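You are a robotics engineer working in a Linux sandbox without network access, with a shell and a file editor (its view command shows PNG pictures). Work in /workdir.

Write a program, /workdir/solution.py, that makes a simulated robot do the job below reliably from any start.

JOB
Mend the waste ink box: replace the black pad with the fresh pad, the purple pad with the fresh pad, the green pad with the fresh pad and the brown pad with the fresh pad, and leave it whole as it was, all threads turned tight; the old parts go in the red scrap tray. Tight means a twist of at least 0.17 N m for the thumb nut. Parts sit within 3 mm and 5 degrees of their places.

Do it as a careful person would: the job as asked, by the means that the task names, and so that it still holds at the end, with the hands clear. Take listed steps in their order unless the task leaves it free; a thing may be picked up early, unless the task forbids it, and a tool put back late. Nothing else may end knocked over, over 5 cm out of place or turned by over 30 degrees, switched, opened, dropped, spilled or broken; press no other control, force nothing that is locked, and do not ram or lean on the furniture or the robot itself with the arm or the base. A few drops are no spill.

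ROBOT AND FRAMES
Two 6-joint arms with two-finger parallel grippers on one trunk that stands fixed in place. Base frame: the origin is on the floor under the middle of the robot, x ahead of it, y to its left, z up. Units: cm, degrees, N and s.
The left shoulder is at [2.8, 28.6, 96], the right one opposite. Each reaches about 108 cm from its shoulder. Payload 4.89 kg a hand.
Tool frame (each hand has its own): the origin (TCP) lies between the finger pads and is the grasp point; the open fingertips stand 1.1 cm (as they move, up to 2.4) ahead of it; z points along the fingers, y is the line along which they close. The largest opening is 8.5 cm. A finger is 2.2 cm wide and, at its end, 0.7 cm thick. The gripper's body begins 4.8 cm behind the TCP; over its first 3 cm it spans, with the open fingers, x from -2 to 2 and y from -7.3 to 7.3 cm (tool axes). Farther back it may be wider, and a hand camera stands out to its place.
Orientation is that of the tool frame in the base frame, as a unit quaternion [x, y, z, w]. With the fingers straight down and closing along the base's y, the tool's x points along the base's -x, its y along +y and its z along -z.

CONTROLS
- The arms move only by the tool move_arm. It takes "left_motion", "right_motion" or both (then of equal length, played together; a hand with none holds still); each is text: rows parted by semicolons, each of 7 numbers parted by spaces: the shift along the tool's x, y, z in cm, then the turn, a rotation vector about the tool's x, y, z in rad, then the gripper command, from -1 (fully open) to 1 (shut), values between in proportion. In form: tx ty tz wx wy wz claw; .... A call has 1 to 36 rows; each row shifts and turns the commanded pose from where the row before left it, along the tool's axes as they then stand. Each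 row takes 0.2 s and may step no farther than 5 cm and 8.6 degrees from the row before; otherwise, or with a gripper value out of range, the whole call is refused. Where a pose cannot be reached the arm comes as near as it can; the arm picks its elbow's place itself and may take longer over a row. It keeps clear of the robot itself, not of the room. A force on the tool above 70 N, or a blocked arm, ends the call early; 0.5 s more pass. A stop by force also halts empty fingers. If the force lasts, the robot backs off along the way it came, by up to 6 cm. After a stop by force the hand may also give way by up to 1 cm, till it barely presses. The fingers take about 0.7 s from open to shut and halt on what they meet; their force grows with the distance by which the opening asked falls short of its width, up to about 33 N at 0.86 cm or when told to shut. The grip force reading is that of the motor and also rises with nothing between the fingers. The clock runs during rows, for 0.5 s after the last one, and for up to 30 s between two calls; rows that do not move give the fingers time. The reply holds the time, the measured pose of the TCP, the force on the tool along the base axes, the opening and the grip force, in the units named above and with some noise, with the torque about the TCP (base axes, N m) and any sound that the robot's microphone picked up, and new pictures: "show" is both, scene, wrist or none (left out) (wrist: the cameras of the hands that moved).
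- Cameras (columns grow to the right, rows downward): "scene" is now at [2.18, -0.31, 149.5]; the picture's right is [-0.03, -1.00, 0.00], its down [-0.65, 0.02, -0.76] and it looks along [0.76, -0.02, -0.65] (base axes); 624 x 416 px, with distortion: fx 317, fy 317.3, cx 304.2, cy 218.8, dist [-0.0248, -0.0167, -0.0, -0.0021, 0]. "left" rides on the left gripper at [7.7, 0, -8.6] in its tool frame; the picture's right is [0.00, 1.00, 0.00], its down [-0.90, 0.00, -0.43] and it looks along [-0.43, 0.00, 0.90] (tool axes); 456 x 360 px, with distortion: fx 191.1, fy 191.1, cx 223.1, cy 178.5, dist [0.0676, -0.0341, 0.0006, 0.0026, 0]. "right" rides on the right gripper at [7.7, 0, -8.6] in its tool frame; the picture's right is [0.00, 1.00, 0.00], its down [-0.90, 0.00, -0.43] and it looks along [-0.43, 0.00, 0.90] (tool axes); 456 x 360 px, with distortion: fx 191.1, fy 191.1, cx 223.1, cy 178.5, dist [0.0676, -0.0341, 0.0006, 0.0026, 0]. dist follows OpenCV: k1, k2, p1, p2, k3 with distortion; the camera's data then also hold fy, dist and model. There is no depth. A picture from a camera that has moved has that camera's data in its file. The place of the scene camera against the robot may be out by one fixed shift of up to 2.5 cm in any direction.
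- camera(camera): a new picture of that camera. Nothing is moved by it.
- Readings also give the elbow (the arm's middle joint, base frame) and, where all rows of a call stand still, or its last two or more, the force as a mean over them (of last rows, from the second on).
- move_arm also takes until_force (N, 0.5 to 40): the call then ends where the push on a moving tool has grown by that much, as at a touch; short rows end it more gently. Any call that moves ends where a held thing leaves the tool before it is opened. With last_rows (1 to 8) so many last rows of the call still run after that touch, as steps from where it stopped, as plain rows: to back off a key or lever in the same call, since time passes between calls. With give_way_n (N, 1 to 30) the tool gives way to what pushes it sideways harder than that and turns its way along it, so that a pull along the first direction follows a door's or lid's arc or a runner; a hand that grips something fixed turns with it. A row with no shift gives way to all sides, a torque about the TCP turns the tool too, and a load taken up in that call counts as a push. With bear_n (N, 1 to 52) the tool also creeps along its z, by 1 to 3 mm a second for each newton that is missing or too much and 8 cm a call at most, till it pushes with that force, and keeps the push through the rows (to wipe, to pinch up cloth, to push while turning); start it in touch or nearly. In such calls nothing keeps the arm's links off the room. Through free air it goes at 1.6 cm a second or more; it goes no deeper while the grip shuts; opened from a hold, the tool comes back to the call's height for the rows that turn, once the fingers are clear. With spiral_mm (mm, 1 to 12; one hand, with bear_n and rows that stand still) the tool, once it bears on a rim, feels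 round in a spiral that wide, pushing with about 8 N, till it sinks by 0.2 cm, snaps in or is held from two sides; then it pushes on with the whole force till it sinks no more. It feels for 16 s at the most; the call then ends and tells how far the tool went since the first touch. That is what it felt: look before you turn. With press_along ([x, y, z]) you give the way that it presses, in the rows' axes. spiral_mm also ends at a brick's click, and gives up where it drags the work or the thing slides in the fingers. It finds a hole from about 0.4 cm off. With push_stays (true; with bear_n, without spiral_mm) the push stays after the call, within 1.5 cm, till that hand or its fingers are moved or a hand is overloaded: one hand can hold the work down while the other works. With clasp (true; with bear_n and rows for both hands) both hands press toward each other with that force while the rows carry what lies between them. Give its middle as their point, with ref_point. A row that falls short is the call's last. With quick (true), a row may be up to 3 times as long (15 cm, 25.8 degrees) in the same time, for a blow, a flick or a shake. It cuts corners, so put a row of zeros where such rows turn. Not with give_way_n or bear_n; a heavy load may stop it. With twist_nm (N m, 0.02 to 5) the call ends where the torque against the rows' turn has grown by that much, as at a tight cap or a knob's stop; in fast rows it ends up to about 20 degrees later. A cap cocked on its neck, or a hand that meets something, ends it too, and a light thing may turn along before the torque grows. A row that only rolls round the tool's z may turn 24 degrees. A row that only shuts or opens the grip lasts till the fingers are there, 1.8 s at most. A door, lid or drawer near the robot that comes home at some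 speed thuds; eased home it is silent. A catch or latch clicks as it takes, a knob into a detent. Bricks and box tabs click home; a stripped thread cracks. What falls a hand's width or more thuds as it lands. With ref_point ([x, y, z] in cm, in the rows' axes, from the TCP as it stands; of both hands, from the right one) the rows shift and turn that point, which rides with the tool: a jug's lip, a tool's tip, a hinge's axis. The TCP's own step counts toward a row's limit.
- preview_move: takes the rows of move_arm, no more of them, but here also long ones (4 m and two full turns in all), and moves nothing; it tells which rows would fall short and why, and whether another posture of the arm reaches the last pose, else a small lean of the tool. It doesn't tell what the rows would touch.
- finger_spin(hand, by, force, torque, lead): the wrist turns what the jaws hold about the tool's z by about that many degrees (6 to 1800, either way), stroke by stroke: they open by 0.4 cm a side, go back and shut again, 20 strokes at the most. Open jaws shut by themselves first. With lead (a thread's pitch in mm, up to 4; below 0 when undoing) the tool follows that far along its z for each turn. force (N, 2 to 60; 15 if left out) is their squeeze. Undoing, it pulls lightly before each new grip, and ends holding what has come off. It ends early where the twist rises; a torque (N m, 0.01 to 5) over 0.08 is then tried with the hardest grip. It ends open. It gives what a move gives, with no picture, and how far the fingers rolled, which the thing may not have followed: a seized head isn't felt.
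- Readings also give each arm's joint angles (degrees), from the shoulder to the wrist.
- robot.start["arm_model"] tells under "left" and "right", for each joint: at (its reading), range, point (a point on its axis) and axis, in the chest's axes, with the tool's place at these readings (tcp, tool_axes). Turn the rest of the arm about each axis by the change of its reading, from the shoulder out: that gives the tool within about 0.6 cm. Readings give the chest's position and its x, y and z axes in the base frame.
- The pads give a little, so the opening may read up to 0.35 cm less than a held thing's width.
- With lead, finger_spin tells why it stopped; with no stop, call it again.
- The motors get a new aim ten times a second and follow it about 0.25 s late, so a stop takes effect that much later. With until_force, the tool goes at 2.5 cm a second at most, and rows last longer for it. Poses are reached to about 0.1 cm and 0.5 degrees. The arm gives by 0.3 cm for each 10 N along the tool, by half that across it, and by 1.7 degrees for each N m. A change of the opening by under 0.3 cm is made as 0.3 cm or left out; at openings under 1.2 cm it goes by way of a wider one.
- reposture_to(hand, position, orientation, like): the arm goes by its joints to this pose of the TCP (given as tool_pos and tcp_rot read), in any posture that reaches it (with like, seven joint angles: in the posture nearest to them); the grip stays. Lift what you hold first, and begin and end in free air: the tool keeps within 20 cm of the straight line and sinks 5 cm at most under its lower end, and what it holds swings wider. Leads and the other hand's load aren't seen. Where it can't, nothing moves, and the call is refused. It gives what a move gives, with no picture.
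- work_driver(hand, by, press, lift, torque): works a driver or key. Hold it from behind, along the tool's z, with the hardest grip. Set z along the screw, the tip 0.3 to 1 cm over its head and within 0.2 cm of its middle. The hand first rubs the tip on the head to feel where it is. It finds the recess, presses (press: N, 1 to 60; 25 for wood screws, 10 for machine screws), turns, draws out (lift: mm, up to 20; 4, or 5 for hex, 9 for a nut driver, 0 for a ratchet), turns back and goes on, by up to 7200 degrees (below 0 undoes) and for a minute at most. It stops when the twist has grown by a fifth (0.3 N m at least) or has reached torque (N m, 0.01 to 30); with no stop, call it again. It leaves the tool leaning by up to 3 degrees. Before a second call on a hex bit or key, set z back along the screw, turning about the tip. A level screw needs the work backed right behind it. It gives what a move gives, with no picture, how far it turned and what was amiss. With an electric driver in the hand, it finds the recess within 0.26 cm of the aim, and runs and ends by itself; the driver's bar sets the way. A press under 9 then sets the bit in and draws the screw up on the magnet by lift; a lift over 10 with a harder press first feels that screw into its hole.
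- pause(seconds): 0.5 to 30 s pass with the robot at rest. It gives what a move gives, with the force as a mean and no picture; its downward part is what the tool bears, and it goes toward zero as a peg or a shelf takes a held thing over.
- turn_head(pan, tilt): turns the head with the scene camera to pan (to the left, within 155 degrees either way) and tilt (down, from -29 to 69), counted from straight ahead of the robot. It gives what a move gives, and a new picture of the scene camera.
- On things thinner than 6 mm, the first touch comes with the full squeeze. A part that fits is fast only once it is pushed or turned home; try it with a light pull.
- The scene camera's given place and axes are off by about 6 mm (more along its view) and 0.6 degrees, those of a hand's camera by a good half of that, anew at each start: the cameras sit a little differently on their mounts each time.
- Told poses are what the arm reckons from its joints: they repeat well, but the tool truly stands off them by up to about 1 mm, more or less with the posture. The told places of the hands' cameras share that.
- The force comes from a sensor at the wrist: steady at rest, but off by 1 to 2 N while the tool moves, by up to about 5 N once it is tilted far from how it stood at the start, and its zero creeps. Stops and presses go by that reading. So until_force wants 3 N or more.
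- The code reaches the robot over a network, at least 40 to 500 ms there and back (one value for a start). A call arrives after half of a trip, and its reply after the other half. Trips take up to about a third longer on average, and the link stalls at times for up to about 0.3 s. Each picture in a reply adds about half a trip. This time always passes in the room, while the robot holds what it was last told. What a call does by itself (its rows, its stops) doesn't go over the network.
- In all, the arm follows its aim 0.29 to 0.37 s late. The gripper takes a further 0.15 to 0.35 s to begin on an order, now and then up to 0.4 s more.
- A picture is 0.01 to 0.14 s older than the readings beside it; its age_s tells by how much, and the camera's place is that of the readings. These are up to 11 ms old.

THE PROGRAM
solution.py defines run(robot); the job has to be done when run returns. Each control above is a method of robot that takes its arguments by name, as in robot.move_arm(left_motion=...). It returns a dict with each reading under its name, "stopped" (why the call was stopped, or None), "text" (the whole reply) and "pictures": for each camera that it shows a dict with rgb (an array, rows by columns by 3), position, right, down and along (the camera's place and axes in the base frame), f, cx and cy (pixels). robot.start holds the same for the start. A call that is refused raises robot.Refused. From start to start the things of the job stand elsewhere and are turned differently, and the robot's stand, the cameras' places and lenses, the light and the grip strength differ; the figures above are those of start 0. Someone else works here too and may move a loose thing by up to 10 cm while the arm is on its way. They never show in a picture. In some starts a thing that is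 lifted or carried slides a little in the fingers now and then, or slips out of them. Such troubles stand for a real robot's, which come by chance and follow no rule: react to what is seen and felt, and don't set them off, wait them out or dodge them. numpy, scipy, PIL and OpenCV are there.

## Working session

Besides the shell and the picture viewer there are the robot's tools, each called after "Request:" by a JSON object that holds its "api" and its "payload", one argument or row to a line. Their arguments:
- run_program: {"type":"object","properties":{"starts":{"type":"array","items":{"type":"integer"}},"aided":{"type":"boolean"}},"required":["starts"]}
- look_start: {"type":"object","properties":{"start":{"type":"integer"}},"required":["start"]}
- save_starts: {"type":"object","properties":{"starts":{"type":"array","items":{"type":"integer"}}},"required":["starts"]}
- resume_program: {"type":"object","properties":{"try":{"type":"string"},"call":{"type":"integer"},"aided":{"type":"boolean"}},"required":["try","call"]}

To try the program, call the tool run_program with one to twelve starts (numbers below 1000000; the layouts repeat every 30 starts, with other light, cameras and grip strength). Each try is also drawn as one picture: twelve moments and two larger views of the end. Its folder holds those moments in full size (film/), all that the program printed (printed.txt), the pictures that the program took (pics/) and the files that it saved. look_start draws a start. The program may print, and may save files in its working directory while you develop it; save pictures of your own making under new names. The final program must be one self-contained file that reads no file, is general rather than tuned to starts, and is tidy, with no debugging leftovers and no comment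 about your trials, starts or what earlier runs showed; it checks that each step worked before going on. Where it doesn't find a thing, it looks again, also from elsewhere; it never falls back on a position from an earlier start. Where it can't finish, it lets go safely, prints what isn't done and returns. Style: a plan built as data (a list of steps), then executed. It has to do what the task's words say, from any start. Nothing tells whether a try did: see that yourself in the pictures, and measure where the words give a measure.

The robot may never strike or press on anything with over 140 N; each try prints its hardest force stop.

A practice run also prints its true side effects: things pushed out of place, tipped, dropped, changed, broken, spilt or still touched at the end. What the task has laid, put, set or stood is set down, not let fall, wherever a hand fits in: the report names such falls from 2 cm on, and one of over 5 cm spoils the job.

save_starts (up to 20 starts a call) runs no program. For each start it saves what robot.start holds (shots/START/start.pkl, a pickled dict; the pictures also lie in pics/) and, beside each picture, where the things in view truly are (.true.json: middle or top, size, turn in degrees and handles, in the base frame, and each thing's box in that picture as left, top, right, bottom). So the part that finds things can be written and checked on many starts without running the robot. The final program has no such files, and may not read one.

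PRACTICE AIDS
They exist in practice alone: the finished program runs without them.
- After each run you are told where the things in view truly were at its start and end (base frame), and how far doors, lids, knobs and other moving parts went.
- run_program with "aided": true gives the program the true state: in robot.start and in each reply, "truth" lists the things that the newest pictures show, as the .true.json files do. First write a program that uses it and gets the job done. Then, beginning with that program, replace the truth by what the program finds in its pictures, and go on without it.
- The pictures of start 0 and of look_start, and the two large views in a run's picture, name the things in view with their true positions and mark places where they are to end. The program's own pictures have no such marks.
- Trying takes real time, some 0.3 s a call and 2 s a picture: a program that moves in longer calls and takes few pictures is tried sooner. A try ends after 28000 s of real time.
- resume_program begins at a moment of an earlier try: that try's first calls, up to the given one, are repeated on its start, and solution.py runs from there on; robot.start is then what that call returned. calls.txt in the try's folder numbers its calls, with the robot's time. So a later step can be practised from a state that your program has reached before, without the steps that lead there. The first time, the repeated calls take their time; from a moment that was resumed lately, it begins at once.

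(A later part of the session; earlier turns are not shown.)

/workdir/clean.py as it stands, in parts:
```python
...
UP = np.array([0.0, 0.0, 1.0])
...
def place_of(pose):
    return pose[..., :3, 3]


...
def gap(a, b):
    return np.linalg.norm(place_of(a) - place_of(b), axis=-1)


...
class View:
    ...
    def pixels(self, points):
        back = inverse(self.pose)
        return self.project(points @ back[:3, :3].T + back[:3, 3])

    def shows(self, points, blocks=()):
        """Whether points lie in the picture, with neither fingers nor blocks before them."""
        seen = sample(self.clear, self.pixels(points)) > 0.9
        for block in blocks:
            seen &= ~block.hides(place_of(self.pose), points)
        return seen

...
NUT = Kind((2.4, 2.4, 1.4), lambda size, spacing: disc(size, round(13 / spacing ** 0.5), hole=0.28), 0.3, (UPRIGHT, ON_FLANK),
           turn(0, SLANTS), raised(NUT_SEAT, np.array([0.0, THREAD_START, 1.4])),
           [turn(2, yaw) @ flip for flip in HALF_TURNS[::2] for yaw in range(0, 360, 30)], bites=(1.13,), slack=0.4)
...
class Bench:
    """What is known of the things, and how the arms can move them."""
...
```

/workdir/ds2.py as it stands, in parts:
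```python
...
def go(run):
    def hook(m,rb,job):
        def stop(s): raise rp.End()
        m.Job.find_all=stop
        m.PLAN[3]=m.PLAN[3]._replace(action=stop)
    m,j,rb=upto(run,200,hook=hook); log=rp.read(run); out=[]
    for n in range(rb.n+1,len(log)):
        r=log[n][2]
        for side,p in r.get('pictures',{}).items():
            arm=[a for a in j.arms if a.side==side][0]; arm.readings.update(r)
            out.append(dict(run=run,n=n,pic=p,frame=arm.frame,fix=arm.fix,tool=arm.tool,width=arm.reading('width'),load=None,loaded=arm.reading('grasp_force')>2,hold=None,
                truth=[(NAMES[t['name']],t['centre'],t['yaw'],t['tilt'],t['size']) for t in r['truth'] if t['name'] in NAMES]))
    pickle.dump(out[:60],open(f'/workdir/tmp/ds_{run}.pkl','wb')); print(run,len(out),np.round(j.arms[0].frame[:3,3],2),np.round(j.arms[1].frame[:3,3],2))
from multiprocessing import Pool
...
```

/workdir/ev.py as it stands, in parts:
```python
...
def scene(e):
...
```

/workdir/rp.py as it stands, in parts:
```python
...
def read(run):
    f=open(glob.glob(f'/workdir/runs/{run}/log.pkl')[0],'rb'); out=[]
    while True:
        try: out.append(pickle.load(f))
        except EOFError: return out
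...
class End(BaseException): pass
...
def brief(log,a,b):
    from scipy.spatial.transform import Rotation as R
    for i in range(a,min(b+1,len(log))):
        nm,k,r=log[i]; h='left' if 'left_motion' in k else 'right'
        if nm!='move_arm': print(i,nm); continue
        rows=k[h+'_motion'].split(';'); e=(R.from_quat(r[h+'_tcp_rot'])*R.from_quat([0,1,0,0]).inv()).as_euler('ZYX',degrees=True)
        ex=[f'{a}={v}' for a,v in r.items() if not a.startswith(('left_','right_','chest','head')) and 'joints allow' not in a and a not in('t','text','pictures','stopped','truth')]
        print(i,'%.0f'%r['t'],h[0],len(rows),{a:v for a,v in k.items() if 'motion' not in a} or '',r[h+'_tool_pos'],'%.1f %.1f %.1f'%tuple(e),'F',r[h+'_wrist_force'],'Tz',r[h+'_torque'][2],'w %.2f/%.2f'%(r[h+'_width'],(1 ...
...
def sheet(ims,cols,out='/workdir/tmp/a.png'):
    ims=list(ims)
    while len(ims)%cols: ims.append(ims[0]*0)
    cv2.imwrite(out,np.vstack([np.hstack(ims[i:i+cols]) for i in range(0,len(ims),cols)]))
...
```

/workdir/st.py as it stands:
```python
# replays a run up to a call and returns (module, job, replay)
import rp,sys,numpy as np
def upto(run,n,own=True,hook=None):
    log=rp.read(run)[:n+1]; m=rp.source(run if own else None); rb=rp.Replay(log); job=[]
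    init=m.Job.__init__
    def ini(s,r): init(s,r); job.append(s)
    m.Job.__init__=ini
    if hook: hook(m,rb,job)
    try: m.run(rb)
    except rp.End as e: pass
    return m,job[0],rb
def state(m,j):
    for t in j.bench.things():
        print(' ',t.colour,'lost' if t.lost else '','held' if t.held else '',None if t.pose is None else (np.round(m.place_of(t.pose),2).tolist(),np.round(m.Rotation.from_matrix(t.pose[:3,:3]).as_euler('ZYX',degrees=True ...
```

Request:
{"api": "run_program", "payload": {
  "starts": [2,4,6,9,10,13,14,15,17,18,19,20],
  "aided": true
}}

```text
start 2: the program ran to its end; ended at 804 s after 349 calls; force stops 0; side effects: none; picture: runs/014_start2/film.png
truly, at the start (base frame, cm): fresh pad middle [89.7, 29.3, 76.5], turned -23.0 degrees; fresh pad middle [77.6, 26.5, 76.5], turned 84.0 degrees; fresh pad middle [77.6, 4.7, 76.5], turned -168.0 degrees; fresh pad middle [90.8, 15.9, 76.5], turned 89.0 degrees; box cover middle [86.7, 2.0, 78.2], turned -90.0 degrees; thumb nut middle [86.7, 2.0, 80.0], turned -90.0 degrees; red scrap tray top [83.2, -19.0, 75.0], turned -90.0 degrees; scrap tray middle [83.2, -19.0, 76.0], turned -90.0 degrees; grey job board middle [83.2, 2.0, 74.7], turned -90.0 degrees; waste ink box middle [86.7, 2.0, 77.6], turned -90.0 degrees
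truly, at the end (base frame, cm): box cover middle [86.8, 2.1, 78.2], turned -91.0 degrees; thumb nut middle [86.7, 2.0, 80.0], turned -154.0 degrees; black pad middle [77.2, -17.7, 76.9], turned 0.0 degrees; purple pad middle [81.4, -17.7, 76.9], turned 0.0 degrees; green pad middle [89.8, -17.6, 76.9], turned 180.0 degrees; brown pad middle [86.3, -17.6, 76.9], turned -180.0 degrees; red scrap tray top [83.2, -19.0, 75.0], turned -90.0 degrees
truly, parts that move: control panel turns from 0 (shut) to 72 (open) degrees: 57 at the start, 57 to 57 on the way, 57 at the end; output tray slides from 0 (shut) to 160 (open) mm: 160 at the start, 160 to 160 on the way, 160 at the end
find@5/9 measure@18/35 measure@27/56 find@31/91 take@90/219 take@103/254 tell@105/258 fit@131/318 While trying to fit a fresh pad in place of the purple one: the fresh pad slipped out of the fingers
fit@165/395 While trying to fit a fresh pad in place of the green one: the fresh pad slipped out of the fingers
fit@201/485 fit@243/584 put@257/618 screw@346/795 see@348/799 take@349/804 The box is mended.

start 4: the program ran to its end; ended at 704 s after 328 calls; force stops 0; side effects: none; picture: runs/014_start4/film.png
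truly, at the start (base frame, cm): fresh pad middle [65.1, 13.5, 76.5], turned -127.0 degrees; fresh pad middle [65.7, -7.8, 76.5], turned -120.0 degrees; fresh pad middle [72.4, 9.6, 76.5], turned 17.0 degrees; fresh pad middle [77.6, 1.4, 76.5], turned 164.0 degrees; box cover middle [76.7, -13.0, 78.2], turned -90.0 degrees; thumb nut middle [76.7, -13.0, 80.0], turned -90.0 degrees; red scrap tray top [73.2, -34.0, 75.0], turned -90.0 degrees; scrap tray middle [73.2, -34.0, 76.0], turned -90.0 degrees; grey job board middle [73.2, -13.0, 74.7], turned -90.0 degrees; waste ink box middle [76.7, -13.0, 77.6], turned -90.0 degrees; waste ink box leaflet middle [91.5, -12.2, 87.2], turned -90.0 degrees; funnel middle [92.5, -36.5, 76.9], turned -70.0 degrees
truly, at the end (base frame, cm): fresh pad middle [76.7, -18.4, 76.9], turned -90.0 degrees; fresh pad middle [76.8, -10.9, 76.9], turned -90.0 degrees; box cover middle [76.8, -13.0, 78.2], turned -90.0 degrees; thumb nut middle [76.7, -13.0, 80.0], turned 173.0 degrees; black pad middle [66.9, -32.8, 76.9], turned 180.0 degrees; purple pad middle [70.4, -32.8, 76.9], turned 180.0 degrees; green pad middle [74.4, -31.4, 76.9], turned 179.0 degrees; brown pad middle [78.2, -32.8, 76.9], turned 180.0 degrees; red scrap tray top [73.2, -34.0, 75.0], turned -90.0 degrees; scrap tray middle [73.2, -34.0, 76.0], turned -90.0 degrees; spray bottle trigger middle [90.5, 53.6, 96.5], turned to -0.0 degrees (shut 0.0, open 20.0)
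truly, parts that move: spray bottle trigger turns from 0 (shut) to 20 (open) degrees: -0 at the start, -0 to -0 on the way, -0 at the end; control panel turns from 0 (shut) to 72 (open) degrees: 57 at the start, 57 to 57 on the way, 57 at the end; output tray slides from 0 (shut) to 160 (open) mm: 160 at the start, 160 to 160 on the way, 160 at the end
find@5/8 measure@18/33 measure@27/55 find@31/85 take@90/209 take@103/242 tell@105/247 fit@131/305 While trying to fit a fresh pad in place of the purple one: the fresh pad slipped out of the fingers
fit@166/387 fit@194/443 fit@221/496 put@235/526 screw@325/697 see@327/701 take@328/704 The box is mended.

start 6: the program ran to its end; ended at 698 s after 325 calls; force stops 0; side effects: none; picture: runs/014_start6/film.png
truly, at the start (base frame, cm): fresh pad middle [75.3, 8.5, 76.5], turned -121.0 degrees; fresh pad middle [74.2, -2.3, 76.5], turned -123.0 degrees; fresh pad middle [85.7, 9.7, 76.5], turned 15.0 degrees; fresh pad middle [85.0, 17.7, 76.5], turned -15.0 degrees; box cover middle [86.7, -3.0, 78.2], turned -90.0 degrees; thumb nut middle [86.7, -3.0, 80.0], turned -90.0 degrees; red scrap tray top [83.2, -24.0, 75.0], turned -90.0 degrees; scrap tray middle [83.2, -24.0, 76.0], turned -90.0 degrees; grey job board middle [83.2, -3.0, 74.7], turned -90.0 degrees; waste ink box middle [86.7, -3.0, 77.6], turned -90.0 degrees
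truly, at the end (base frame, cm): fresh pad middle [86.6, 2.2, 76.9], turned -90.0 degrees; fresh pad middle [86.6, -0.9, 76.9], turned -90.0 degrees; fresh pad middle [86.6, -5.3, 76.9], turned 89.0 degrees; fresh pad middle [86.6, -8.4, 76.9], turned -90.0 degrees; box cover middle [86.6, -3.1, 78.2], turned -90.0 degrees; thumb nut middle [86.7, -3.1, 80.0], turned -162.0 degrees; black pad middle [76.9, -22.9, 76.9], turned -180.0 degrees; purple pad middle [80.4, -22.9, 76.9], turned -180.0 degrees; green pad middle [84.0, -22.9, 76.9], turned -180.0 degrees; brown pad middle [89.6, -22.8, 76.9], turned -179.0 degrees; red scrap tray top [83.2, -24.0, 75.0], turned -90.0 degrees
truly, parts that move: control panel turns from 0 (shut) to 72 (open) degrees: 57 at the start, 57 to 57 on the way, 57 at the end; output tray slides from 0 (shut) to 160 (open) mm: 160 at the start, 160 to 160 on the way, 160 at the end
find@5/8 measure@18/32 measure@27/54 find@31/83 take@90/204 take@103/239 tell@105/244 fit@132/313 fit@159/379 fit@185/429 fit@213/486 put@228/521 screw@322/689 see@324/694 take@325/698 The box is mended.

start 9: the program ran to its end; ended at 680 s after 314 calls; force stops 0; side effects: none; picture: runs/014_start9/film.png
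truly, at the start (base frame, cm): fresh pad middle [77.1, 1.9, 76.5], turned 76.0 degrees; fresh pad middle [90.5, 29.9, 76.5], turned 74.0 degrees; fresh pad middle [81.7, 20.2, 76.5], turned -166.0 degrees; fresh pad middle [89.3, 16.3, 76.5], turned -40.0 degrees; box cover middle [86.7, 2.0, 78.2], turned -90.0 degrees; thumb nut middle [86.7, 2.0, 80.0], turned -90.0 degrees; red scrap tray top [83.2, -19.0, 75.0], turned -90.0 degrees; scrap tray middle [83.2, -19.0, 76.0], turned -90.0 degrees
truly, at the end (base frame, cm): box cover middle [86.7, 1.9, 78.2], turned -90.0 degrees; thumb nut middle [86.7, 2.0, 80.0], turned -158.0 degrees; black pad middle [77.0, -17.8, 76.9], turned 0.0 degrees; purple pad middle [80.4, -17.8, 76.9], turned 0.0 degrees; green pad middle [83.9, -17.8, 76.9], turned -180.0 degrees; brown pad middle [87.3, -17.8, 76.9], turned -180.0 degrees; red scrap tray top [83.2, -19.0, 75.0], turned -90.0 degrees
truly, parts that move: control panel turns from 0 (shut) to 72 (open) degrees: 57 at the start, 57 to 57 on the way, 57 at the end; output tray slides from 0 (shut) to 160 (open) mm: 160 at the start, 160 to 160 on the way, 160 at the end
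find@5/10 measure@18/34 measure@27/56 find@31/90 take@90/208 take@103/242 tell@105/246 fit@131/301 fit@157/353 fit@185/417 fit@214/483 put@227/510 screw@311/672 see@313/676 take@314/680 The box is mended.

start 10: the program ran to its end; ended at 761 s after 319 calls; force stops 0; side effects: none; picture: runs/014_start10/film.png
truly, at the start (base frame, cm): fresh pad middle [87.7, 9.0, 76.5], turned 20.0 degrees; fresh pad middle [73.7, -6.7, 76.5], turned 26.0 degrees; fresh pad middle [74.1, 1.5, 76.5], turned -142.0 degrees; fresh pad middle [74.4, 15.6, 76.5], turned 6.0 degrees; box cover middle [86.7, -8.0, 78.2], turned -90.0 degrees; thumb nut middle [86.7, -8.0, 80.0], turned -90.0 degrees; red scrap tray top [83.2, -29.0, 75.0], turned -90.0 degrees; scrap tray middle [83.2, -29.0, 76.0], turned -90.0 degrees
truly, at the end (base frame, cm): fresh pad middle [86.8, -2.7, 76.9], turned 90.0 degrees; box cover middle [86.7, -8.0, 78.2], turned -90.0 degrees; thumb nut middle [86.7, -8.0, 80.0], turned 166.0 degrees; black pad middle [77.1, -27.7, 76.9], turned 180.0 degrees; purple pad middle [80.5, -27.8, 76.9], turned -180.0 degrees; green pad middle [84.1, -27.8, 76.9], turned -180.0 degrees; brown pad middle [87.7, -27.8, 76.9], turned 180.0 degrees; red scrap tray top [83.2, -29.0, 75.0], turned -90.0 degrees
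truly, parts that move: control panel turns from 0 (shut) to 72 (open) degrees: 57 at the start, 57 to 57 on the way, 57 at the end; output tray slides from 0 (shut) to 160 (open) mm: 160 at the start, 160 to 160 on the way, 160 at the end
find@5/9 measure@18/38 measure@27/61 find@31/94 take@90/233 take@103/270 tell@105/276 fit@131/337 fit@158/399 fit@184/458 fit@210/519 put@223/551 screw@316/753 see@318/758 take@319/761 The box is mended.

start 13: the program ran to its end; ended at 785 s after 334 calls; force stops 0; side effects: none; picture: runs/014_start13/film.png
truly, at the start (base frame, cm): fresh pad middle [82.2, 7.9, 76.5], turned -162.0 degrees; fresh pad middle [87.4, 15.8, 76.5], turned 86.0 degrees; fresh pad middle [72.8, 17.1, 76.5], turned -8.0 degrees; fresh pad middle [79.3, -5.0, 76.5], turned -1.0 degrees; box cover middle [86.7, -8.0, 78.2], turned -90.0 degrees; thumb nut middle [86.7, -8.0, 80.0], turned -90.0 degrees; red scrap tray top [83.2, -29.0, 75.0], turned -90.0 degrees; scrap tray middle [83.2, -29.0, 76.0], turned -90.0 degrees
truly, at the end (base frame, cm): fresh pad middle [86.7, -2.7, 76.9], turned -90.0 degrees; fresh pad middle [86.6, -13.5, 76.9], turned 90.0 degrees; fresh pad middle [86.7, -5.8, 76.9], turned 90.0 degrees; fresh pad middle [86.6, -10.2, 76.9], turned 90.0 degrees; box cover middle [86.7, -8.1, 78.2], turned -90.0 degrees; thumb nut middle [86.7, -8.1, 80.0], turned 172.0 degrees; black pad middle [77.0, -27.7, 76.9], turned 180.0 degrees; purple pad middle [80.5, -27.8, 76.9], turned 180.0 degrees; green pad middle [84.0, -27.9, 76.9], turned 180.0 degrees; brown pad middle [87.6, -27.8, 76.9], turned 180.0 degrees; red scrap tray top [83.2, -29.0, 75.0], turned -90.0 degrees
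truly, parts that move: control panel turns from 0 (shut) to 72 (open) degrees: 57 at the start, 57 to 57 on the way, 57 at the end; output tray slides from 0 (shut) to 160 (open) mm: 160 at the start, 160 to 160 on the way, 160 at the end
find@5/9 measure@18/36 measure@27/61 find@31/93 take@90/228 take@103/263 tell@105/269 fit@131/331 fit@157/392 fit@184/451 fit@226/549 put@240/582 screw@331/777 see@333/781 take@334/784 The box is mended.

start 14: the program ran to its end; ended at 770 s after 315 calls; force stops 0; side effects: none; picture: runs/014_start14/film.png
truly, at the start (base frame, cm): fresh pad middle [64.4, 6.9, 76.5], turned 25.0 degrees; fresh pad middle [80.6, 20.6, 76.5], turned 29.0 degrees; fresh pad middle [69.4, 32.9, 76.5], turned 171.0 degrees; fresh pad middle [68.3, 16.5, 76.5], turned -133.0 degrees; box cover middle [76.7, 7.0, 78.2], turned -90.0 degrees; thumb nut middle [76.7, 7.0, 80.0], turned -90.0 degrees; red scrap tray top [73.2, -14.0, 75.0], turned -90.0 degrees; scrap tray middle [73.2, -14.0, 76.0], turned -90.0 degrees; funnel middle [92.5, -16.5, 76.9], turned -70.0 degrees; waste ink beaker middle [92.0, -36.5, 77.8], turned -90.0 degrees; grey job board middle [73.2, 7.0, 74.7], turned -90.0 degrees; waste ink box middle [76.7, 7.0, 77.6], turned -90.0 degrees
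truly, at the end (base frame, cm): box cover middle [76.6, 7.0, 78.2], turned -91.0 degrees; thumb nut middle [76.7, 7.0, 80.0], turned -153.0 degrees; black pad middle [70.6, -10.0, 76.9], turned -89.0 degrees; purple pad middle [75.6, -12.7, 76.9], turned 1.0 degrees; green pad middle [79.1, -12.6, 76.9], turned 1.0 degrees; brown pad middle [70.2, -18.3, 76.9], turned -89.0 degrees; red scrap tray top [73.2, -14.0, 75.0], turned -90.0 degrees
truly, parts that move: start key slides from 0 (shut) to 1 (open) mm: -0 at the start, -0 to -0 on the way, -0 at the end; feed key slides from 0 (shut) to 1 (open) mm: -0 at the start, -0 to -0 on the way, -0 at the end; control panel turns from 0 (shut) to 72 (open) degrees: 57 at the start, 57 to 57 on the way, 57 at the end; output tray slides from 0 (shut) to 160 (open) mm: 160 at the start, 160 to 160 on the way, 160 at the end
find@5/9 measure@18/38 measure@27/62 find@31/93 take@90/232 take@103/270 tell@105/276 fit@131/338 fit@157/401 fit@183/461 fit@209/525 put@223/572 screw@312/760 see@314/764 take@315/769 The box is mended.

start 15: the program ran to its end; ended at 685 s after 308 calls; force stops 0; side effects: none; picture: runs/014_start15/film.png
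truly, at the start (base frame, cm): fresh pad middle [73.5, 1.1, 76.5], turned 109.0 degrees; fresh pad middle [69.4, 18.3, 76.5], turned -56.0 degrees; fresh pad middle [76.3, 19.9, 76.5], turned 176.0 degrees; fresh pad middle [74.2, 6.2, 76.5], turned 89.0 degrees; box cover middle [81.7, -8.0, 78.2], turned -90.0 degrees; thumb nut middle [81.7, -8.0, 80.0], turned -90.0 degrees; red scrap tray top [78.2, -29.0, 75.0], turned -90.0 degrees; scrap tray middle [78.2, -29.0, 76.0], turned -90.0 degrees; grey job board middle [78.2, -8.0, 74.7], turned -90.0 degrees; waste ink box middle [81.7, -8.0, 77.6], turned -90.0 degrees; funnel middle [97.5, -31.5, 76.9], turned -70.0 degrees; waste ink box leaflet middle [96.5, -7.2, 87.2], turned -90.0 degrees
truly, at the end (base frame, cm): fresh pad middle [81.6, -5.9, 76.9], turned 90.0 degrees; box cover middle [81.7, -8.1, 78.2], turned -90.0 degrees; thumb nut middle [81.7, -8.1, 80.0], turned 174.0 degrees; black pad middle [72.1, -27.8, 76.9], turned -180.0 degrees; purple pad middle [75.6, -27.9, 76.9], turned 180.0 degrees; green pad middle [79.1, -27.9, 76.9], turned 180.0 degrees; brown pad middle [82.7, -27.9, 76.9], turned 180.0 degrees; red scrap tray top [78.2, -29.0, 75.0], turned -90.0 degrees; scrap tray middle [78.2, -29.0, 76.0], turned -90.0 degrees
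truly, parts that move: control panel turns from 0 (shut) to 72 (open) degrees: 57 at the start, 57 to 57 on the way, 57 at the end; output tray slides from 0 (shut) to 160 (open) mm: 160 at the start, 160 to 160 on the way, 160 at the end
find@5/8 measure@18/34 measure@27/55 find@31/87 take@90/216 take@103/248 tell@105/253 fit@131/311 fit@157/365 fit@183/421 fit@209/476 put@222/503 screw@305/678 see@307/682 take@308/685 The box is mended.

start 17: the program ran to its end; ended at 816 s after 322 calls; force stops 0; side effects: none; picture: runs/014_start17/film.png
truly, at the start (base frame, cm): fresh pad middle [71.3, 18.4, 76.5], turned -152.0 degrees; fresh pad middle [82.0, 14.5, 76.5], turned -114.0 degrees; fresh pad middle [86.9, 24.3, 76.5], turned 176.0 degrees; fresh pad middle [76.5, 21.1, 76.5], turned 169.0 degrees; box cover middle [81.7, 2.0, 78.2], turned -90.0 degrees; thumb nut middle [81.7, 2.0, 80.0], turned -90.0 degrees; red scrap tray top [78.2, -19.0, 75.0], turned -90.0 degrees; scrap tray middle [78.2, -19.0, 76.0], turned -90.0 degrees; grey job board middle [78.2, 2.0, 74.7], turned -90.0 degrees; waste ink box middle [81.7, 2.0, 77.6], turned -90.0 degrees; funnel middle [97.5, -21.5, 76.9], turned -70.0 degrees; waste ink box leaflet middle [96.5, 2.8, 87.2], turned -90.0 degrees; waste ink beaker middle [97.0, -41.5, 77.8], turned -90.0 degrees
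truly, at the end (base frame, cm): fresh pad middle [81.6, 7.2, 76.9], turned -90.0 degrees; fresh pad middle [81.7, 4.2, 76.9], turned -90.0 degrees; fresh pad middle [81.7, -0.4, 76.9], turned 90.0 degrees; fresh pad middle [81.7, -3.4, 76.9], turned 90.0 degrees; box cover middle [81.7, 1.9, 78.2], turned -90.0 degrees; thumb nut middle [81.7, 1.9, 80.0], turned -175.0 degrees; black pad middle [75.4, -15.1, 76.9], turned -90.0 degrees; purple pad middle [80.3, -17.9, 76.9], turned -180.0 degrees; green pad middle [83.8, -18.0, 76.9], turned -180.0 degrees; brown pad middle [77.4, -22.7, 76.9], turned -90.0 degrees; red scrap tray top [78.2, -19.0, 75.0], turned -90.0 degrees
truly, parts that move: control panel turns from 0 (shut) to 72 (open) degrees: 57 at the start, 57 to 57 on the way, 57 at the end; output tray slides from 0 (shut) to 160 (open) mm: 160 at the start, 160 to 160 on the way, 160 at the end
find@5/10 measure@18/40 measure@27/66 find@31/98 take@90/241 take@103/279 tell@105/284 fit@132/350 fit@158/415 fit@186/488 fit@215/562 put@230/602 screw@319/806 see@321/811 take@322/816 The box is mended.

start 18: the program ran to its end; ended at 867 s after 379 calls; force stops 0; side effects: none; picture: runs/014_start18/film.png
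truly, at the start (base frame, cm): fresh pad middle [75.7, 27.6, 76.5], turned -83.0 degrees; fresh pad middle [64.5, 24.6, 76.5], turned 100.0 degrees; fresh pad middle [69.4, 34.9, 76.5], turned -110.0 degrees; fresh pad middle [68.0, 7.2, 76.5], turned 44.0 degrees; box cover middle [76.7, 7.0, 78.2], turned -90.0 degrees; thumb nut middle [76.7, 7.0, 80.0], turned -90.0 degrees; red scrap tray top [73.2, -14.0, 75.0], turned -90.0 degrees; scrap tray middle [73.2, -14.0, 76.0], turned -90.0 degrees; waste ink box middle [76.7, 7.0, 77.6], turned -90.0 degrees; grey job board middle [73.2, 7.0, 74.7], turned -90.0 degrees; waste ink box leaflet middle [91.5, 7.8, 87.2], turned -90.0 degrees; start key middle [106.3, 31.8, 85.8], slid to -0.0 (shut 0.0, open 0.1); stop key middle [106.3, 35.0, 85.8], slid to -0.0 (shut 0.0, open 0.1); feed key middle [107.5, 31.0, 86.6], slid to -0.0 (shut 0.0, open 0.1); ink key middle [107.5, 32.6, 86.6], slid to -0.0 (shut 0.0, open 0.1); scan key middle [106.5, 44.6, 85.9], slid to -0.0 (shut 0.0, open 0.1)
truly, at the end (base frame, cm): box cover middle [76.7, 7.0, 78.2], turned -90.0 degrees; thumb nut middle [76.7, 6.9, 80.0], turned -139.0 degrees; black pad middle [70.5, -10.0, 76.9], turned -89.0 degrees; purple pad middle [75.3, -12.8, 76.9], turned 0.0 degrees; green pad middle [78.8, -12.8, 76.9], turned 0.0 degrees; brown pad middle [71.2, -17.5, 76.9], turned -90.0 degrees; red scrap tray top [73.2, -14.0, 75.0], turned -90.0 degrees
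truly, parts that move: start key slides from 0 (shut) to 1 (open) mm: -0 at the start, -0 to -0 on the way, -0 at the end; stop key slides from 0 (shut) to 1 (open) mm: -0 at the start, -0 to -0 on the way, -0 at the end; feed key slides from 0 (shut) to 1 (open) mm: -0 at the start, -0 to -0 on the way, -0 at the end; ink key slides from 0 (shut) to 1 (open) mm: -0 at the start, -0 to -0 on the way, -0 at the end; scan key slides from 0 (shut) to 1 (open) mm: -0 at the start, -0 to -0 on the way, -0 at the end; control panel turns from 0 (shut) to 72 (open) degrees: 57 at the start, 57 to 57 on the way, 57 at the end; output tray slides from 0 (shut) to 160 (open) mm: 160 at the start, 160 to 160 on the way, 160 at the end
find@5/8 measure@18/32 measure@27/52 find@31/82 While trying to take the thumb nut off: the thumb nut slipped out of the fingers
take@86/193 take@99/226 tell@101/231 fit@128/307 fit@155/362 fit@184/426 fit@210/478 put@223/506 While trying to screw the thumb nut on tight: the nut doesn't sit on its stud
While trying to screw the thumb nut on tight: the thumb nut can't be brought to its place
While trying to screw the thumb nut on tight: the thumb nut can't be brought to its place
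While trying to screw the thumb nut on tight: the thumb nut can't be brought to its place
While trying to screw the thumb nut on tight: the thumb nut can't be brought to its place
While trying to screw the thumb nut on tight: the fingers didn't shut on the thumb nut as they should
FAILED screw the thumb nut on tight@378/863 Not done: screw the thumb nut on tight; see that the old pads lie in the tray.

start 19: the program ran to its end; ended at 449 s after 172 calls; force stops 0; side effects: none; picture: runs/014_start19/film.png
truly, at the start (base frame, cm): fresh pad middle [68.7, 28.5, 76.5], turned 39.0 degrees; fresh pad middle [85.7, 19.0, 76.5], turned -115.0 degrees; fresh pad middle [76.3, 29.9, 76.5], turned 136.0 degrees; fresh pad middle [73.5, 7.7, 76.5], turned 14.0 degrees; box cover middle [81.7, 2.0, 78.2], turned -90.0 degrees; thumb nut middle [81.7, 2.0, 80.0], turned -90.0 degrees; red scrap tray top [78.2, -19.0, 75.0], turned -90.0 degrees; scrap tray middle [78.2, -19.0, 76.0], turned -90.0 degrees
truly, at the end (base frame, cm): fresh pad middle [68.7, 28.5, 76.5], turned 39.0 degrees; fresh pad middle [81.8, 4.2, 76.9], turned 90.0 degrees; fresh pad middle [76.3, 29.9, 76.5], turned 136.0 degrees; fresh pad middle [81.7, 7.5, 76.9], turned -90.0 degrees; box cover middle [74.7, 19.6, 75.6], turned -60.0 degrees; thumb nut middle [74.7, -6.8, 75.3], turned -143.0 degrees; black pad middle [75.5, -14.8, 76.9], turned -90.0 degrees; purple pad middle [74.8, -18.3, 76.9], turned -90.0 degrees; green pad middle [80.3, -17.7, 76.9], turned 0.0 degrees; brown pad middle [81.8, -3.2, 76.9], turned -90.0 degrees; red scrap tray top [78.2, -19.0, 75.0], turned -90.0 degrees
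truly, parts that move: control panel turns from 0 (shut) to 72 (open) degrees: 57 at the start, 57 to 57 on the way, 57 at the end; output tray slides from 0 (shut) to 160 (open) mm: 160 at the start, 160 to 160 on the way, 160 at the end
find@5/10 measure@18/36 measure@27/57 find@31/89 take@90/225 take@103/260 tell@105/264 fit@131/322 fit@158/388 While trying to fit a fresh pad in place of the green one: no hand can move the fresh pad
While trying to fit a fresh pad in place of the green one: no hand can move the fresh pad
While trying to fit a fresh pad in place of the green one: no hand can move the fresh pad
While trying to fit a fresh pad in place of the green one: no hand can move the fresh pad
While trying to fit a fresh pad in place of the green one: no hand can move the fresh pad
While trying to fit a fresh pad in place of the green one: no hand can move the fresh pad
FAILED fit a fresh pad in place of the green one@171/415 Not done: fit a fresh pad in place of the green one; put the brown pad in the scrap tray; fit a fresh pad in place of the brown one; put the cover on; screw the thumb nut on tight; see that the old pads lie in the tray.

start 20: the program ran to its end; ended at 795 s after 321 calls; force stops 0; side effects: none; picture: runs/014_start20/film.png
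truly, at the start (base frame, cm): fresh pad middle [82.2, 22.8, 76.5], turned 45.0 degrees; fresh pad middle [71.7, 23.6, 76.5], turned -60.0 degrees; fresh pad middle [71.7, 0.1, 76.5], turned -68.0 degrees; fresh pad middle [71.8, 9.4, 76.5], turned 6.0 degrees; box cover middle [81.7, 2.0, 78.2], turned -90.0 degrees; thumb nut middle [81.7, 2.0, 80.0], turned -90.0 degrees; red scrap tray top [78.2, -19.0, 75.0], turned -90.0 degrees; scrap tray middle [78.2, -19.0, 76.0], turned -90.0 degrees; grey job board middle [78.2, 2.0, 74.7], turned -90.0 degrees; waste ink box middle [81.7, 2.0, 77.6], turned -90.0 degrees
truly, at the end (base frame, cm): box cover middle [81.7, 2.0, 78.2], turned -90.0 degrees; thumb nut middle [81.7, 2.0, 80.0], turned -159.0 degrees; black pad middle [75.6, -15.0, 76.9], turned -89.0 degrees; purple pad middle [75.0, -18.5, 76.9], turned -89.0 degrees; green pad middle [80.6, -17.6, 76.9], turned 1.0 degrees; brown pad middle [84.6, -17.5, 76.9], turned -179.0 degrees; red scrap tray top [78.2, -19.0, 75.0], turned -90.0 degrees
truly, parts that move: control panel turns from 0 (shut) to 72 (open) degrees: 57 at the start, 57 to 57 on the way, 57 at the end; output tray slides from 0 (shut) to 160 (open) mm: 160 at the start, 160 to 160 on the way, 160 at the end
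find@5/9 measure@18/38 measure@27/61 find@31/94 take@90/233 take@103/277 tell@105/282 fit@131/341 fit@157/404 fit@184/473 fit@212/544 put@226/584 screw@318/785 see@320/789 take@321/795 The box is mended.
```

```bash
cd /workdir && cp -r src src_014 && export OMP_NUM_THREADS=1 OPENBLAS_NUM_THREADS=1; python3 tr.py 014_start18:40:300 014_start19:40:160 | cut -c1-200; python3 - <<'EOF' | cut -c1-220
from rp import *
l=read('014_start18'); brief(l,228,240)
for i in list(range(228,241))+[250,300]: print(i,[(t['centre'],t['yaw'],t['tilt']) for t in l[i][2].get('truth',[]) if t['name']=='thumb nut'],end=' ')
EOF
```

```text
014_start18
84 load yellow off [-2.5, 2.4, -7.4] tilt 180 / 0 w 1.76 gf 0.0 z 8.1
84 STOP stopped in row 13 (left hand): the held thing left the tool; the commanded pose is now the measured one
84 While trying to take the thumb nut off: the thumb nut slipped out of the fingers
86 yellow found [-7.0, -3.1, 0.7] err 0.2 t180
121 load white off [0.0, -0.1, -0.4] tilt 1 / 0 w 4.06 gf 6.2 z 6.6
124 left 0.43 white [-0.0, 5.3, 5.1]
125 spiral 
141 yellow moved [-6.9, -2.7, 1.2] err 0.6 t180; *purple moved [-1.4, -19.8, 2.2] err 0.1 t0
151 left 1.75 white [0.0, 2.2, 5.0]
152 spiral stopped in row 2 (left hand): it sank and bears again, or is held from two sides; the commanded pose is now the measured
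157 yellow LOST [-6.9, -2.7, 1.2] err 0.6 t180
170 yellow found [-7.0, -3.1, 0.7] err 0.2 t180
180 left 1.86 white [-0.0, -2.4, 5.2]
181 spiral stopped in row 2 (left hand): it sank and bears again, or is held from two sides; the commanded pose is now the measured
229 load yellow off [0.1, -0.1, 0.1] tilt 180 / 0 w 2.42 gf 19.8 z 5.4
233 left 0.64 yellow [-0.0, 0.0, 8.1]
234 spiral stopped in row 2 (left hand): it sank and bears again, or is held from two sides; the commanded pose is now the measured
237 *yellow moved [-0.4, 0.2, 5.8] err 0.6 t180
237 While trying to screw the thumb nut on tight: the nut doesn't sit on its stud
239 *yellow LOST [-0.4, 0.2, 5.8] err 0.6 t180
241 yellow found [-0.5, -0.1, 6.0] err 0.7 t180
243 *yellow LOST [-0.5, -0.1, 6.0] err 0.7 t180
245 yellow found [-0.5, 0.0, 5.9] err 0.7 t180
247 *yellow LOST [-0.5, 0.0, 5.9] err 0.7 t180
249 yellow found [-0.6, 0.0, 5.9] err 0.7 t180
251 *yellow LOST [-0.6, 0.0, 5.9] err 0.7 t180
253 yellow found [-0.5, -0.1, 5.9] err 0.7 t180
255 *yellow LOST [-0.5, -0.1, 5.9] err 0.7 t180
257 yellow found [-0.5, -0.1, 5.9] err 0.7 t180
259 *yellow LOST [-0.5, -0.1, 5.9] err 0.7 t180
261 yellow found [-0.5, -0.0, 5.9] err 0.7 t180
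263 *yellow LOST [-0.5, -0.0, 5.9] err 0.7 t180
265 yellow found [-0.6, -0.1, 5.9] err 0.7 t180
267 *yellow LOST [-0.6, -0.1, 5.9] err 0.7 t180
267 While trying to screw the thumb nut on tight: the thumb nut can't be brought to its place
269 yellow found [-0.5, -0.1, 5.9] err 0.7 t180
271 *yellow LOST [-0.5, -0.1, 5.9] err 0.7 t180
273 yellow found [-0.5, -0.1, 5.9] err 0.7 t180
275 *yellow LOST [-0.5, -0.1, 5.9] err 0.7 t180
277 yellow found [-0.5, -0.1, 5.9] err 0.7 t180
279 *yellow LOST [-0.5, -0.1, 5.9] err 0.7 t180
281 yellow found [-0.5, -0.0, 5.9] err 0.7 t180
283 *yellow LOST [-0.5, -0.0, 5.9] err 0.7 t180
285 yellow found [-0.5, -0.1, 5.9] err 0.7 t180
287 *yellow LOST [-0.5, -0.1, 5.9] err 0.7 t180
289 yellow found [-0.5, 0.0, 5.9] err 0.7 t180
291 *yellow LOST [-0.5, 0.0, 5.9] err 0.7 t180
293 yellow found [-0.5, -0.1, 5.9] err 0.7 t180
295 *yellow LOST [-0.5, -0.1, 5.9] err 0.7 t180
297 yellow found [-0.5, -0.1, 6.0] err 0.7 t180
299 *yellow LOST [-0.5, -0.1, 6.0] err 0.7 t180
299 While trying to screw the thumb nut on tight: the thumb nut can't be brought to its place
014_start19
154 left 1.74 white [0.0, 2.6, 5.3]
155 spiral stopped in row 2 (left hand): it sank and bears again, or is held from two sides; the commanded pose is now the measured
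228 518 l 1  [69.7, 3.93, 77.29] -30.2 -0.2 0.3 F [-0.4, 0.1, 0.1] Tz 0.0 w 2.42/1.80 gf 19.4 
229 520 l 6  [69.71, 3.87, 81.94] -30.2 -0.2 0.3 F [-0.6, 0.3, -1.9] Tz -0.01 w 2.42/1.80 gf 19.8 
230 522 l 6  [76.58, 6.94, 84.78] -29.7 0.1 -0.0 F [0.0, -0.1, -1.1] Tz -0.01 w 2.42/1.80 gf 19.9 
231 523 l 1 {'show': 'wrist'} [76.58, 6.93, 84.74] -29.7 0.1 -0.0 F [-0.4, 0.1, -0.6] Tz 0.0 w 2.42/1.80 gf 19.9 
232 524 l 1  [76.59, 6.95, 84.74] -30.1 -0.2 -0.3 F [-0.2, 0.7, -0.9] Tz 0.01 w 2.42/1.80 gf 19.3 
233 527 l 17 {'until_force': 3.5} [76.65, 6.95, 83.28] -30.1 0.2 0.2 F [-0.5, 1.5, 0.7] Tz 0.01 w 2.42/1.80 gf 19.5 stopped in row 12 (left hand): the force on the tool changed by as much as was asked; the commanded pose
234 534 l 2 {'bear_n': 6, 'spiral_mm': 4, 'press_along': [-0.003, -0.0033, 1.0]} [76.47, 6.94, 81.94] -30.6 -0.7 0.7 F [1.9, 0.5, -1.2] Tz 0.01 w 2.38/1.80 gf 19.4 stopped in row 2 (left hand): it sank and bears again, o
235 536 l 1  [76.47, 6.94, 81.95] -30.6 -0.7 0.7 F [0.3, 0.4, -0.9] Tz 0.01 w 3.78/3.80 gf 0.1 
236 537 l 4  [76.46, 6.98, 84.44] -30.6 -0.7 0.7 F [-0.2, 0.2, -1.3] Tz -0.02 w 3.78/3.80 gf 0.0 
237 538 l 1 {'show': 'wrist'} [76.46, 6.98, 84.42] -30.6 -0.7 0.7 F [-0.6, 0.4, -1.5] Tz -0.02 w 3.78/3.80 gf 0.1 
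238 541 l 4  [75.27, 7.6, 84.6] -29.9 -30.1 -0.2 F [1.0, -0.7, 0.5] Tz 0.02 w 3.78/3.80 gf 0.1 
239 542 l 1 {'show': 'wrist'} [75.29, 7.58, 84.59] -30.0 -29.9 -0.2 F [1.0, -0.8, 0.2] Tz 0.02 w 3.78/3.80 gf 0.1 
240 545 l 6  [74.62, 7.08, 88.59] 0.2 -0.1 -0.1 F [0.1, 0.3, -1.2] Tz 0.0 w 3.78/3.80 gf 0.1 
228 [([69.8, 3.9, 75.3], -141.0, 180)] 229 [([69.8, 3.8, 80.0], -141.0, 180)] 230 [([76.7, 6.9, 82.8], -141.0, 180)] 231 [([76.7, 6.9, 82.7], -141.0, 180)] 232 [([76.7, 6.9, 82.7], -141.0, 180)] 233 [([76.7, 6.9, 81.3], 
```

```bash
cd /workdir && python3 ds2.py $(ls runs | grep 014_) >/dev/null && python3 - <<'EOF'
import rp,clean
from ev import *
ims=[]
def crop(e):
    v,B,things,load,extra=scene(e); T=[t for t in things if t.kind is NUT]
    if not T: return None
    t=T[0]; d=gap(v.pose,t.pose); c=v.pixels(place_of(t.pose))
    if d>19 or not v.shows(place_of(t.pose)[None]+UP*.7)[0]: return None
    s=191*2.0/d; M=np.array([[110/s,0,110-c[0]*110/s],[0,110/s,110-c[1]*110/s]])
    im=cv2.warpAffine((255*(np.asarray(e['pic']['rgb'])[:,:,::-1]/255)**.7).astype(np.uint8),M,(220,220),flags=cv2.INTER_CUBIC)
    cv2.putText(im,'%s %d t%d'%(e['run'][9:],e['n'],t.tilt),(3,14),0,.5,(0,255,255),1); return im
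for run,ns in(('014_start18',range(84,250)),('014_start14',range(84,240)),('014_start15',range(84,240))):
    L=[i for i in (crop(e) for e in pickle.load(open(f'tmp/ds_{run}.pkl','rb')) if e['n'] in ns) if i is not None]
    k=12 if '18' in run else 6
    ims+=[L[int(i)] for i in np.linspace(0,len(L)-1,k)]
rp.sheet(ims,6)
EOF
```

```text
(no output)
```

View /workdir/tmp/a.png

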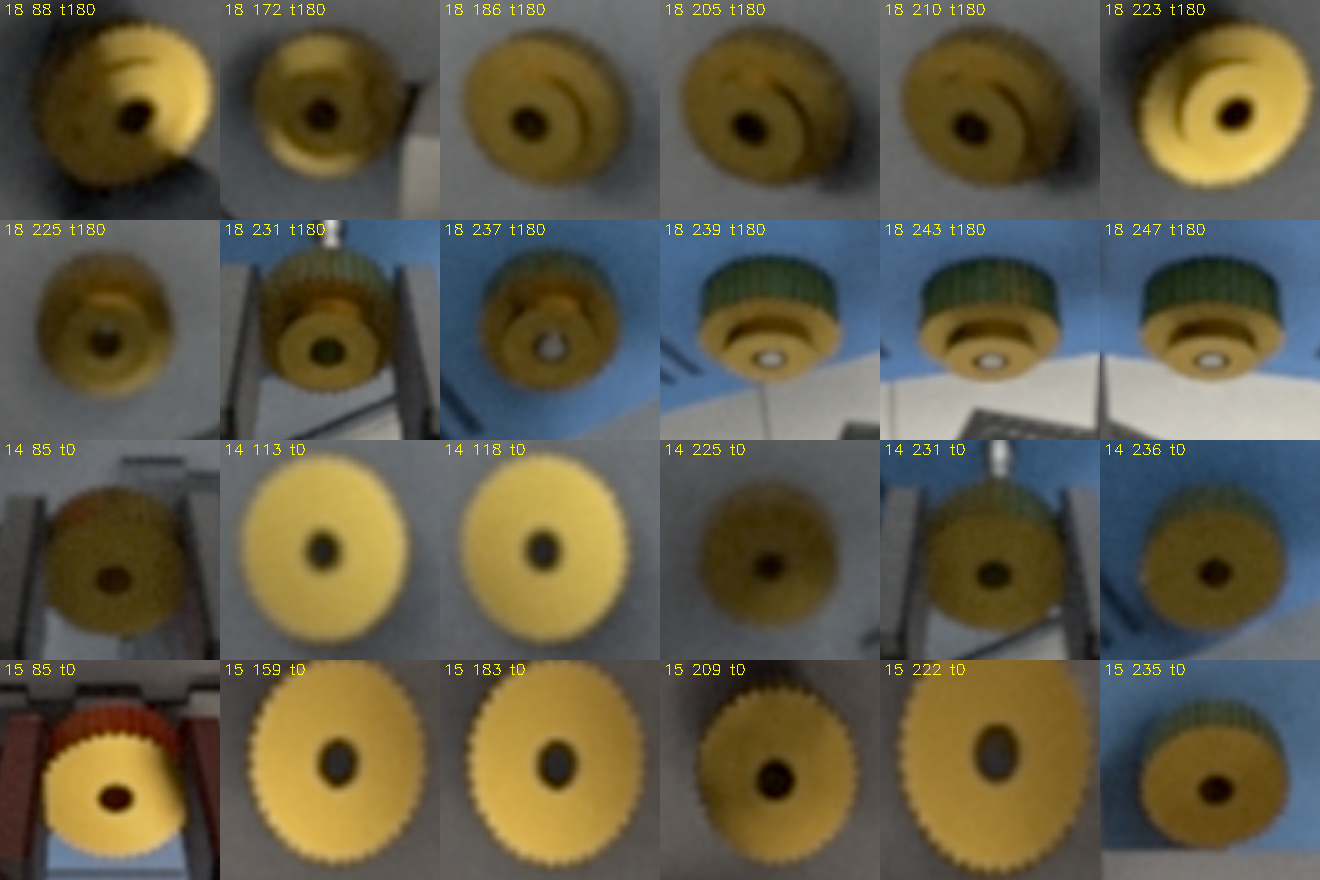

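```bash
cd /workdir && export OMP_NUM_THREADS=1 OPENBLAS_NUM_THREADS=1; cat > tmp/a.py <<'EOF'
from st import *
def hook(m,rb,job):
    def stop(s,things,goal):
        if things[0].colour=='white' and rb.n>165: print([np.round(m.place_of(t.pose),1).tolist() for t in things]); raise rp.End()
        return nm(s,things,goal)
    nm=m.Bench.next_move; m.Bench.next_move=stop
m,j,rb=upto('014_start19',171,hook=hook); state(m,j)
EOF
python3 - < tmp/a.py & python3 - <<'EOF' | cut -c1-200
from rp import *
for d in sorted(glob.glob('runs/014*')):
    l=read(d[5:]); out=[]
    nut=lambda i:[t['centre'][2] for t in l[i][2].get('truth',[]) if t['name']=='thumb nut']
    W=lambda i:[l[i][2][h+'_width'] for h in('left','right') if h+'_motion' in l[i][1]]
    sp=[(i,nut(i-1),nut(i),nut(i+2)) for i in range(200,len(l)) if 'bear_n' in l[i][1] and abs(W(i)[0]-2.4)<.2]
    tz=[max(l[i][2][h+'_torque'][2] for h in('left','right') if h+'_motion' in l[i][1]) for i in range(len(l)-50,len(l)) if W(i) and 'twist_nm' not in l[i][1]]
    print(d[9:],'spirals',sum('bear_n' in k for _,k,_ in l),'nut',sp,'tz',[t for t in tz if t>.1][-7:])
EOF
wait
```

```text
start10 spirals 1 nut [] tz [0.2, 0.18, 0.14, 0.13, 0.22, 0.27, 0.31]
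start13 spirals 3 nut [] tz [0.21, 0.16, 0.14, 0.16, 0.22, 0.24, 0.29]
start14 spirals 1 nut [] tz [0.12, 0.14, 0.16, 0.13, 0.23, 0.3]
start15 spirals 0 nut [] tz [0.14, 0.19, 0.22, 0.25, 0.35]
start17 spirals 4 nut [] tz [0.28, 0.24, 0.22, 0.17, 0.11, 0.2, 0.31]
start18 spirals 4 nut [(234, [81.3], [80.0], [80.0])] tz []
start19 spirals 1 nut [] tz []
start2 spirals 2 nut [] tz [0.23, 0.15, 0.14, 0.12, 0.19, 0.26, 0.33]
start20 spirals 3 nut [(237, [81.3], [80.6], [80.6])] tz [0.12, 0.12, 0.21, 0.23, 0.23, 0.27, 0.38]
start4 spirals 2 nut [] tz [0.24, 0.24, 0.15, 0.11, 0.15, 0.26, 0.31]
start6 spirals 4 nut [] tz [0.13, 0.15, 0.21, 0.25, 0.28, 0.28, 0.37]
start9 spirals 1 nut [] tz [0.13, 0.18, 0.19, 0.28, 0.31]
[[7.5, -16.8, 1.9], [7.4, -22.8, 1.9]]
  red   ([-3.5, -21.02, 1.4], [0.0, 0.0, 0.0])
  blue   ([-7.03, 17.56, 1.06], [30.4, 0.0, 0.0])
  yellow   ([-7.05, -8.82, 0.71], [-0.0, 0.0, 0.0])
  white   ([0.0, 2.2, 2.3], [0.0, 0.0, 0.0])
  white   ([0.0, 5.35, 2.3], [0.0, 0.0, 0.0])
  white   ([7.5, -16.79, 1.9], [90.5, 0.0, 0.0])
  white   ([7.43, -22.76, 1.9], [91.1, 0.0, 0.0])
  black   ([-6.25, -16.74, 2.27], [0.3, 0.0, 0.0])
  purple   ([-6.97, -20.31, 2.26], [-0.6, 0.0, 0.0])
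  green   ([-1.43, -19.67, 2.25], [89.2, 0.0, 0.0])
  brown   ([0.0, -5.35, 2.3], [0.0, 0.0, 0.0])
```

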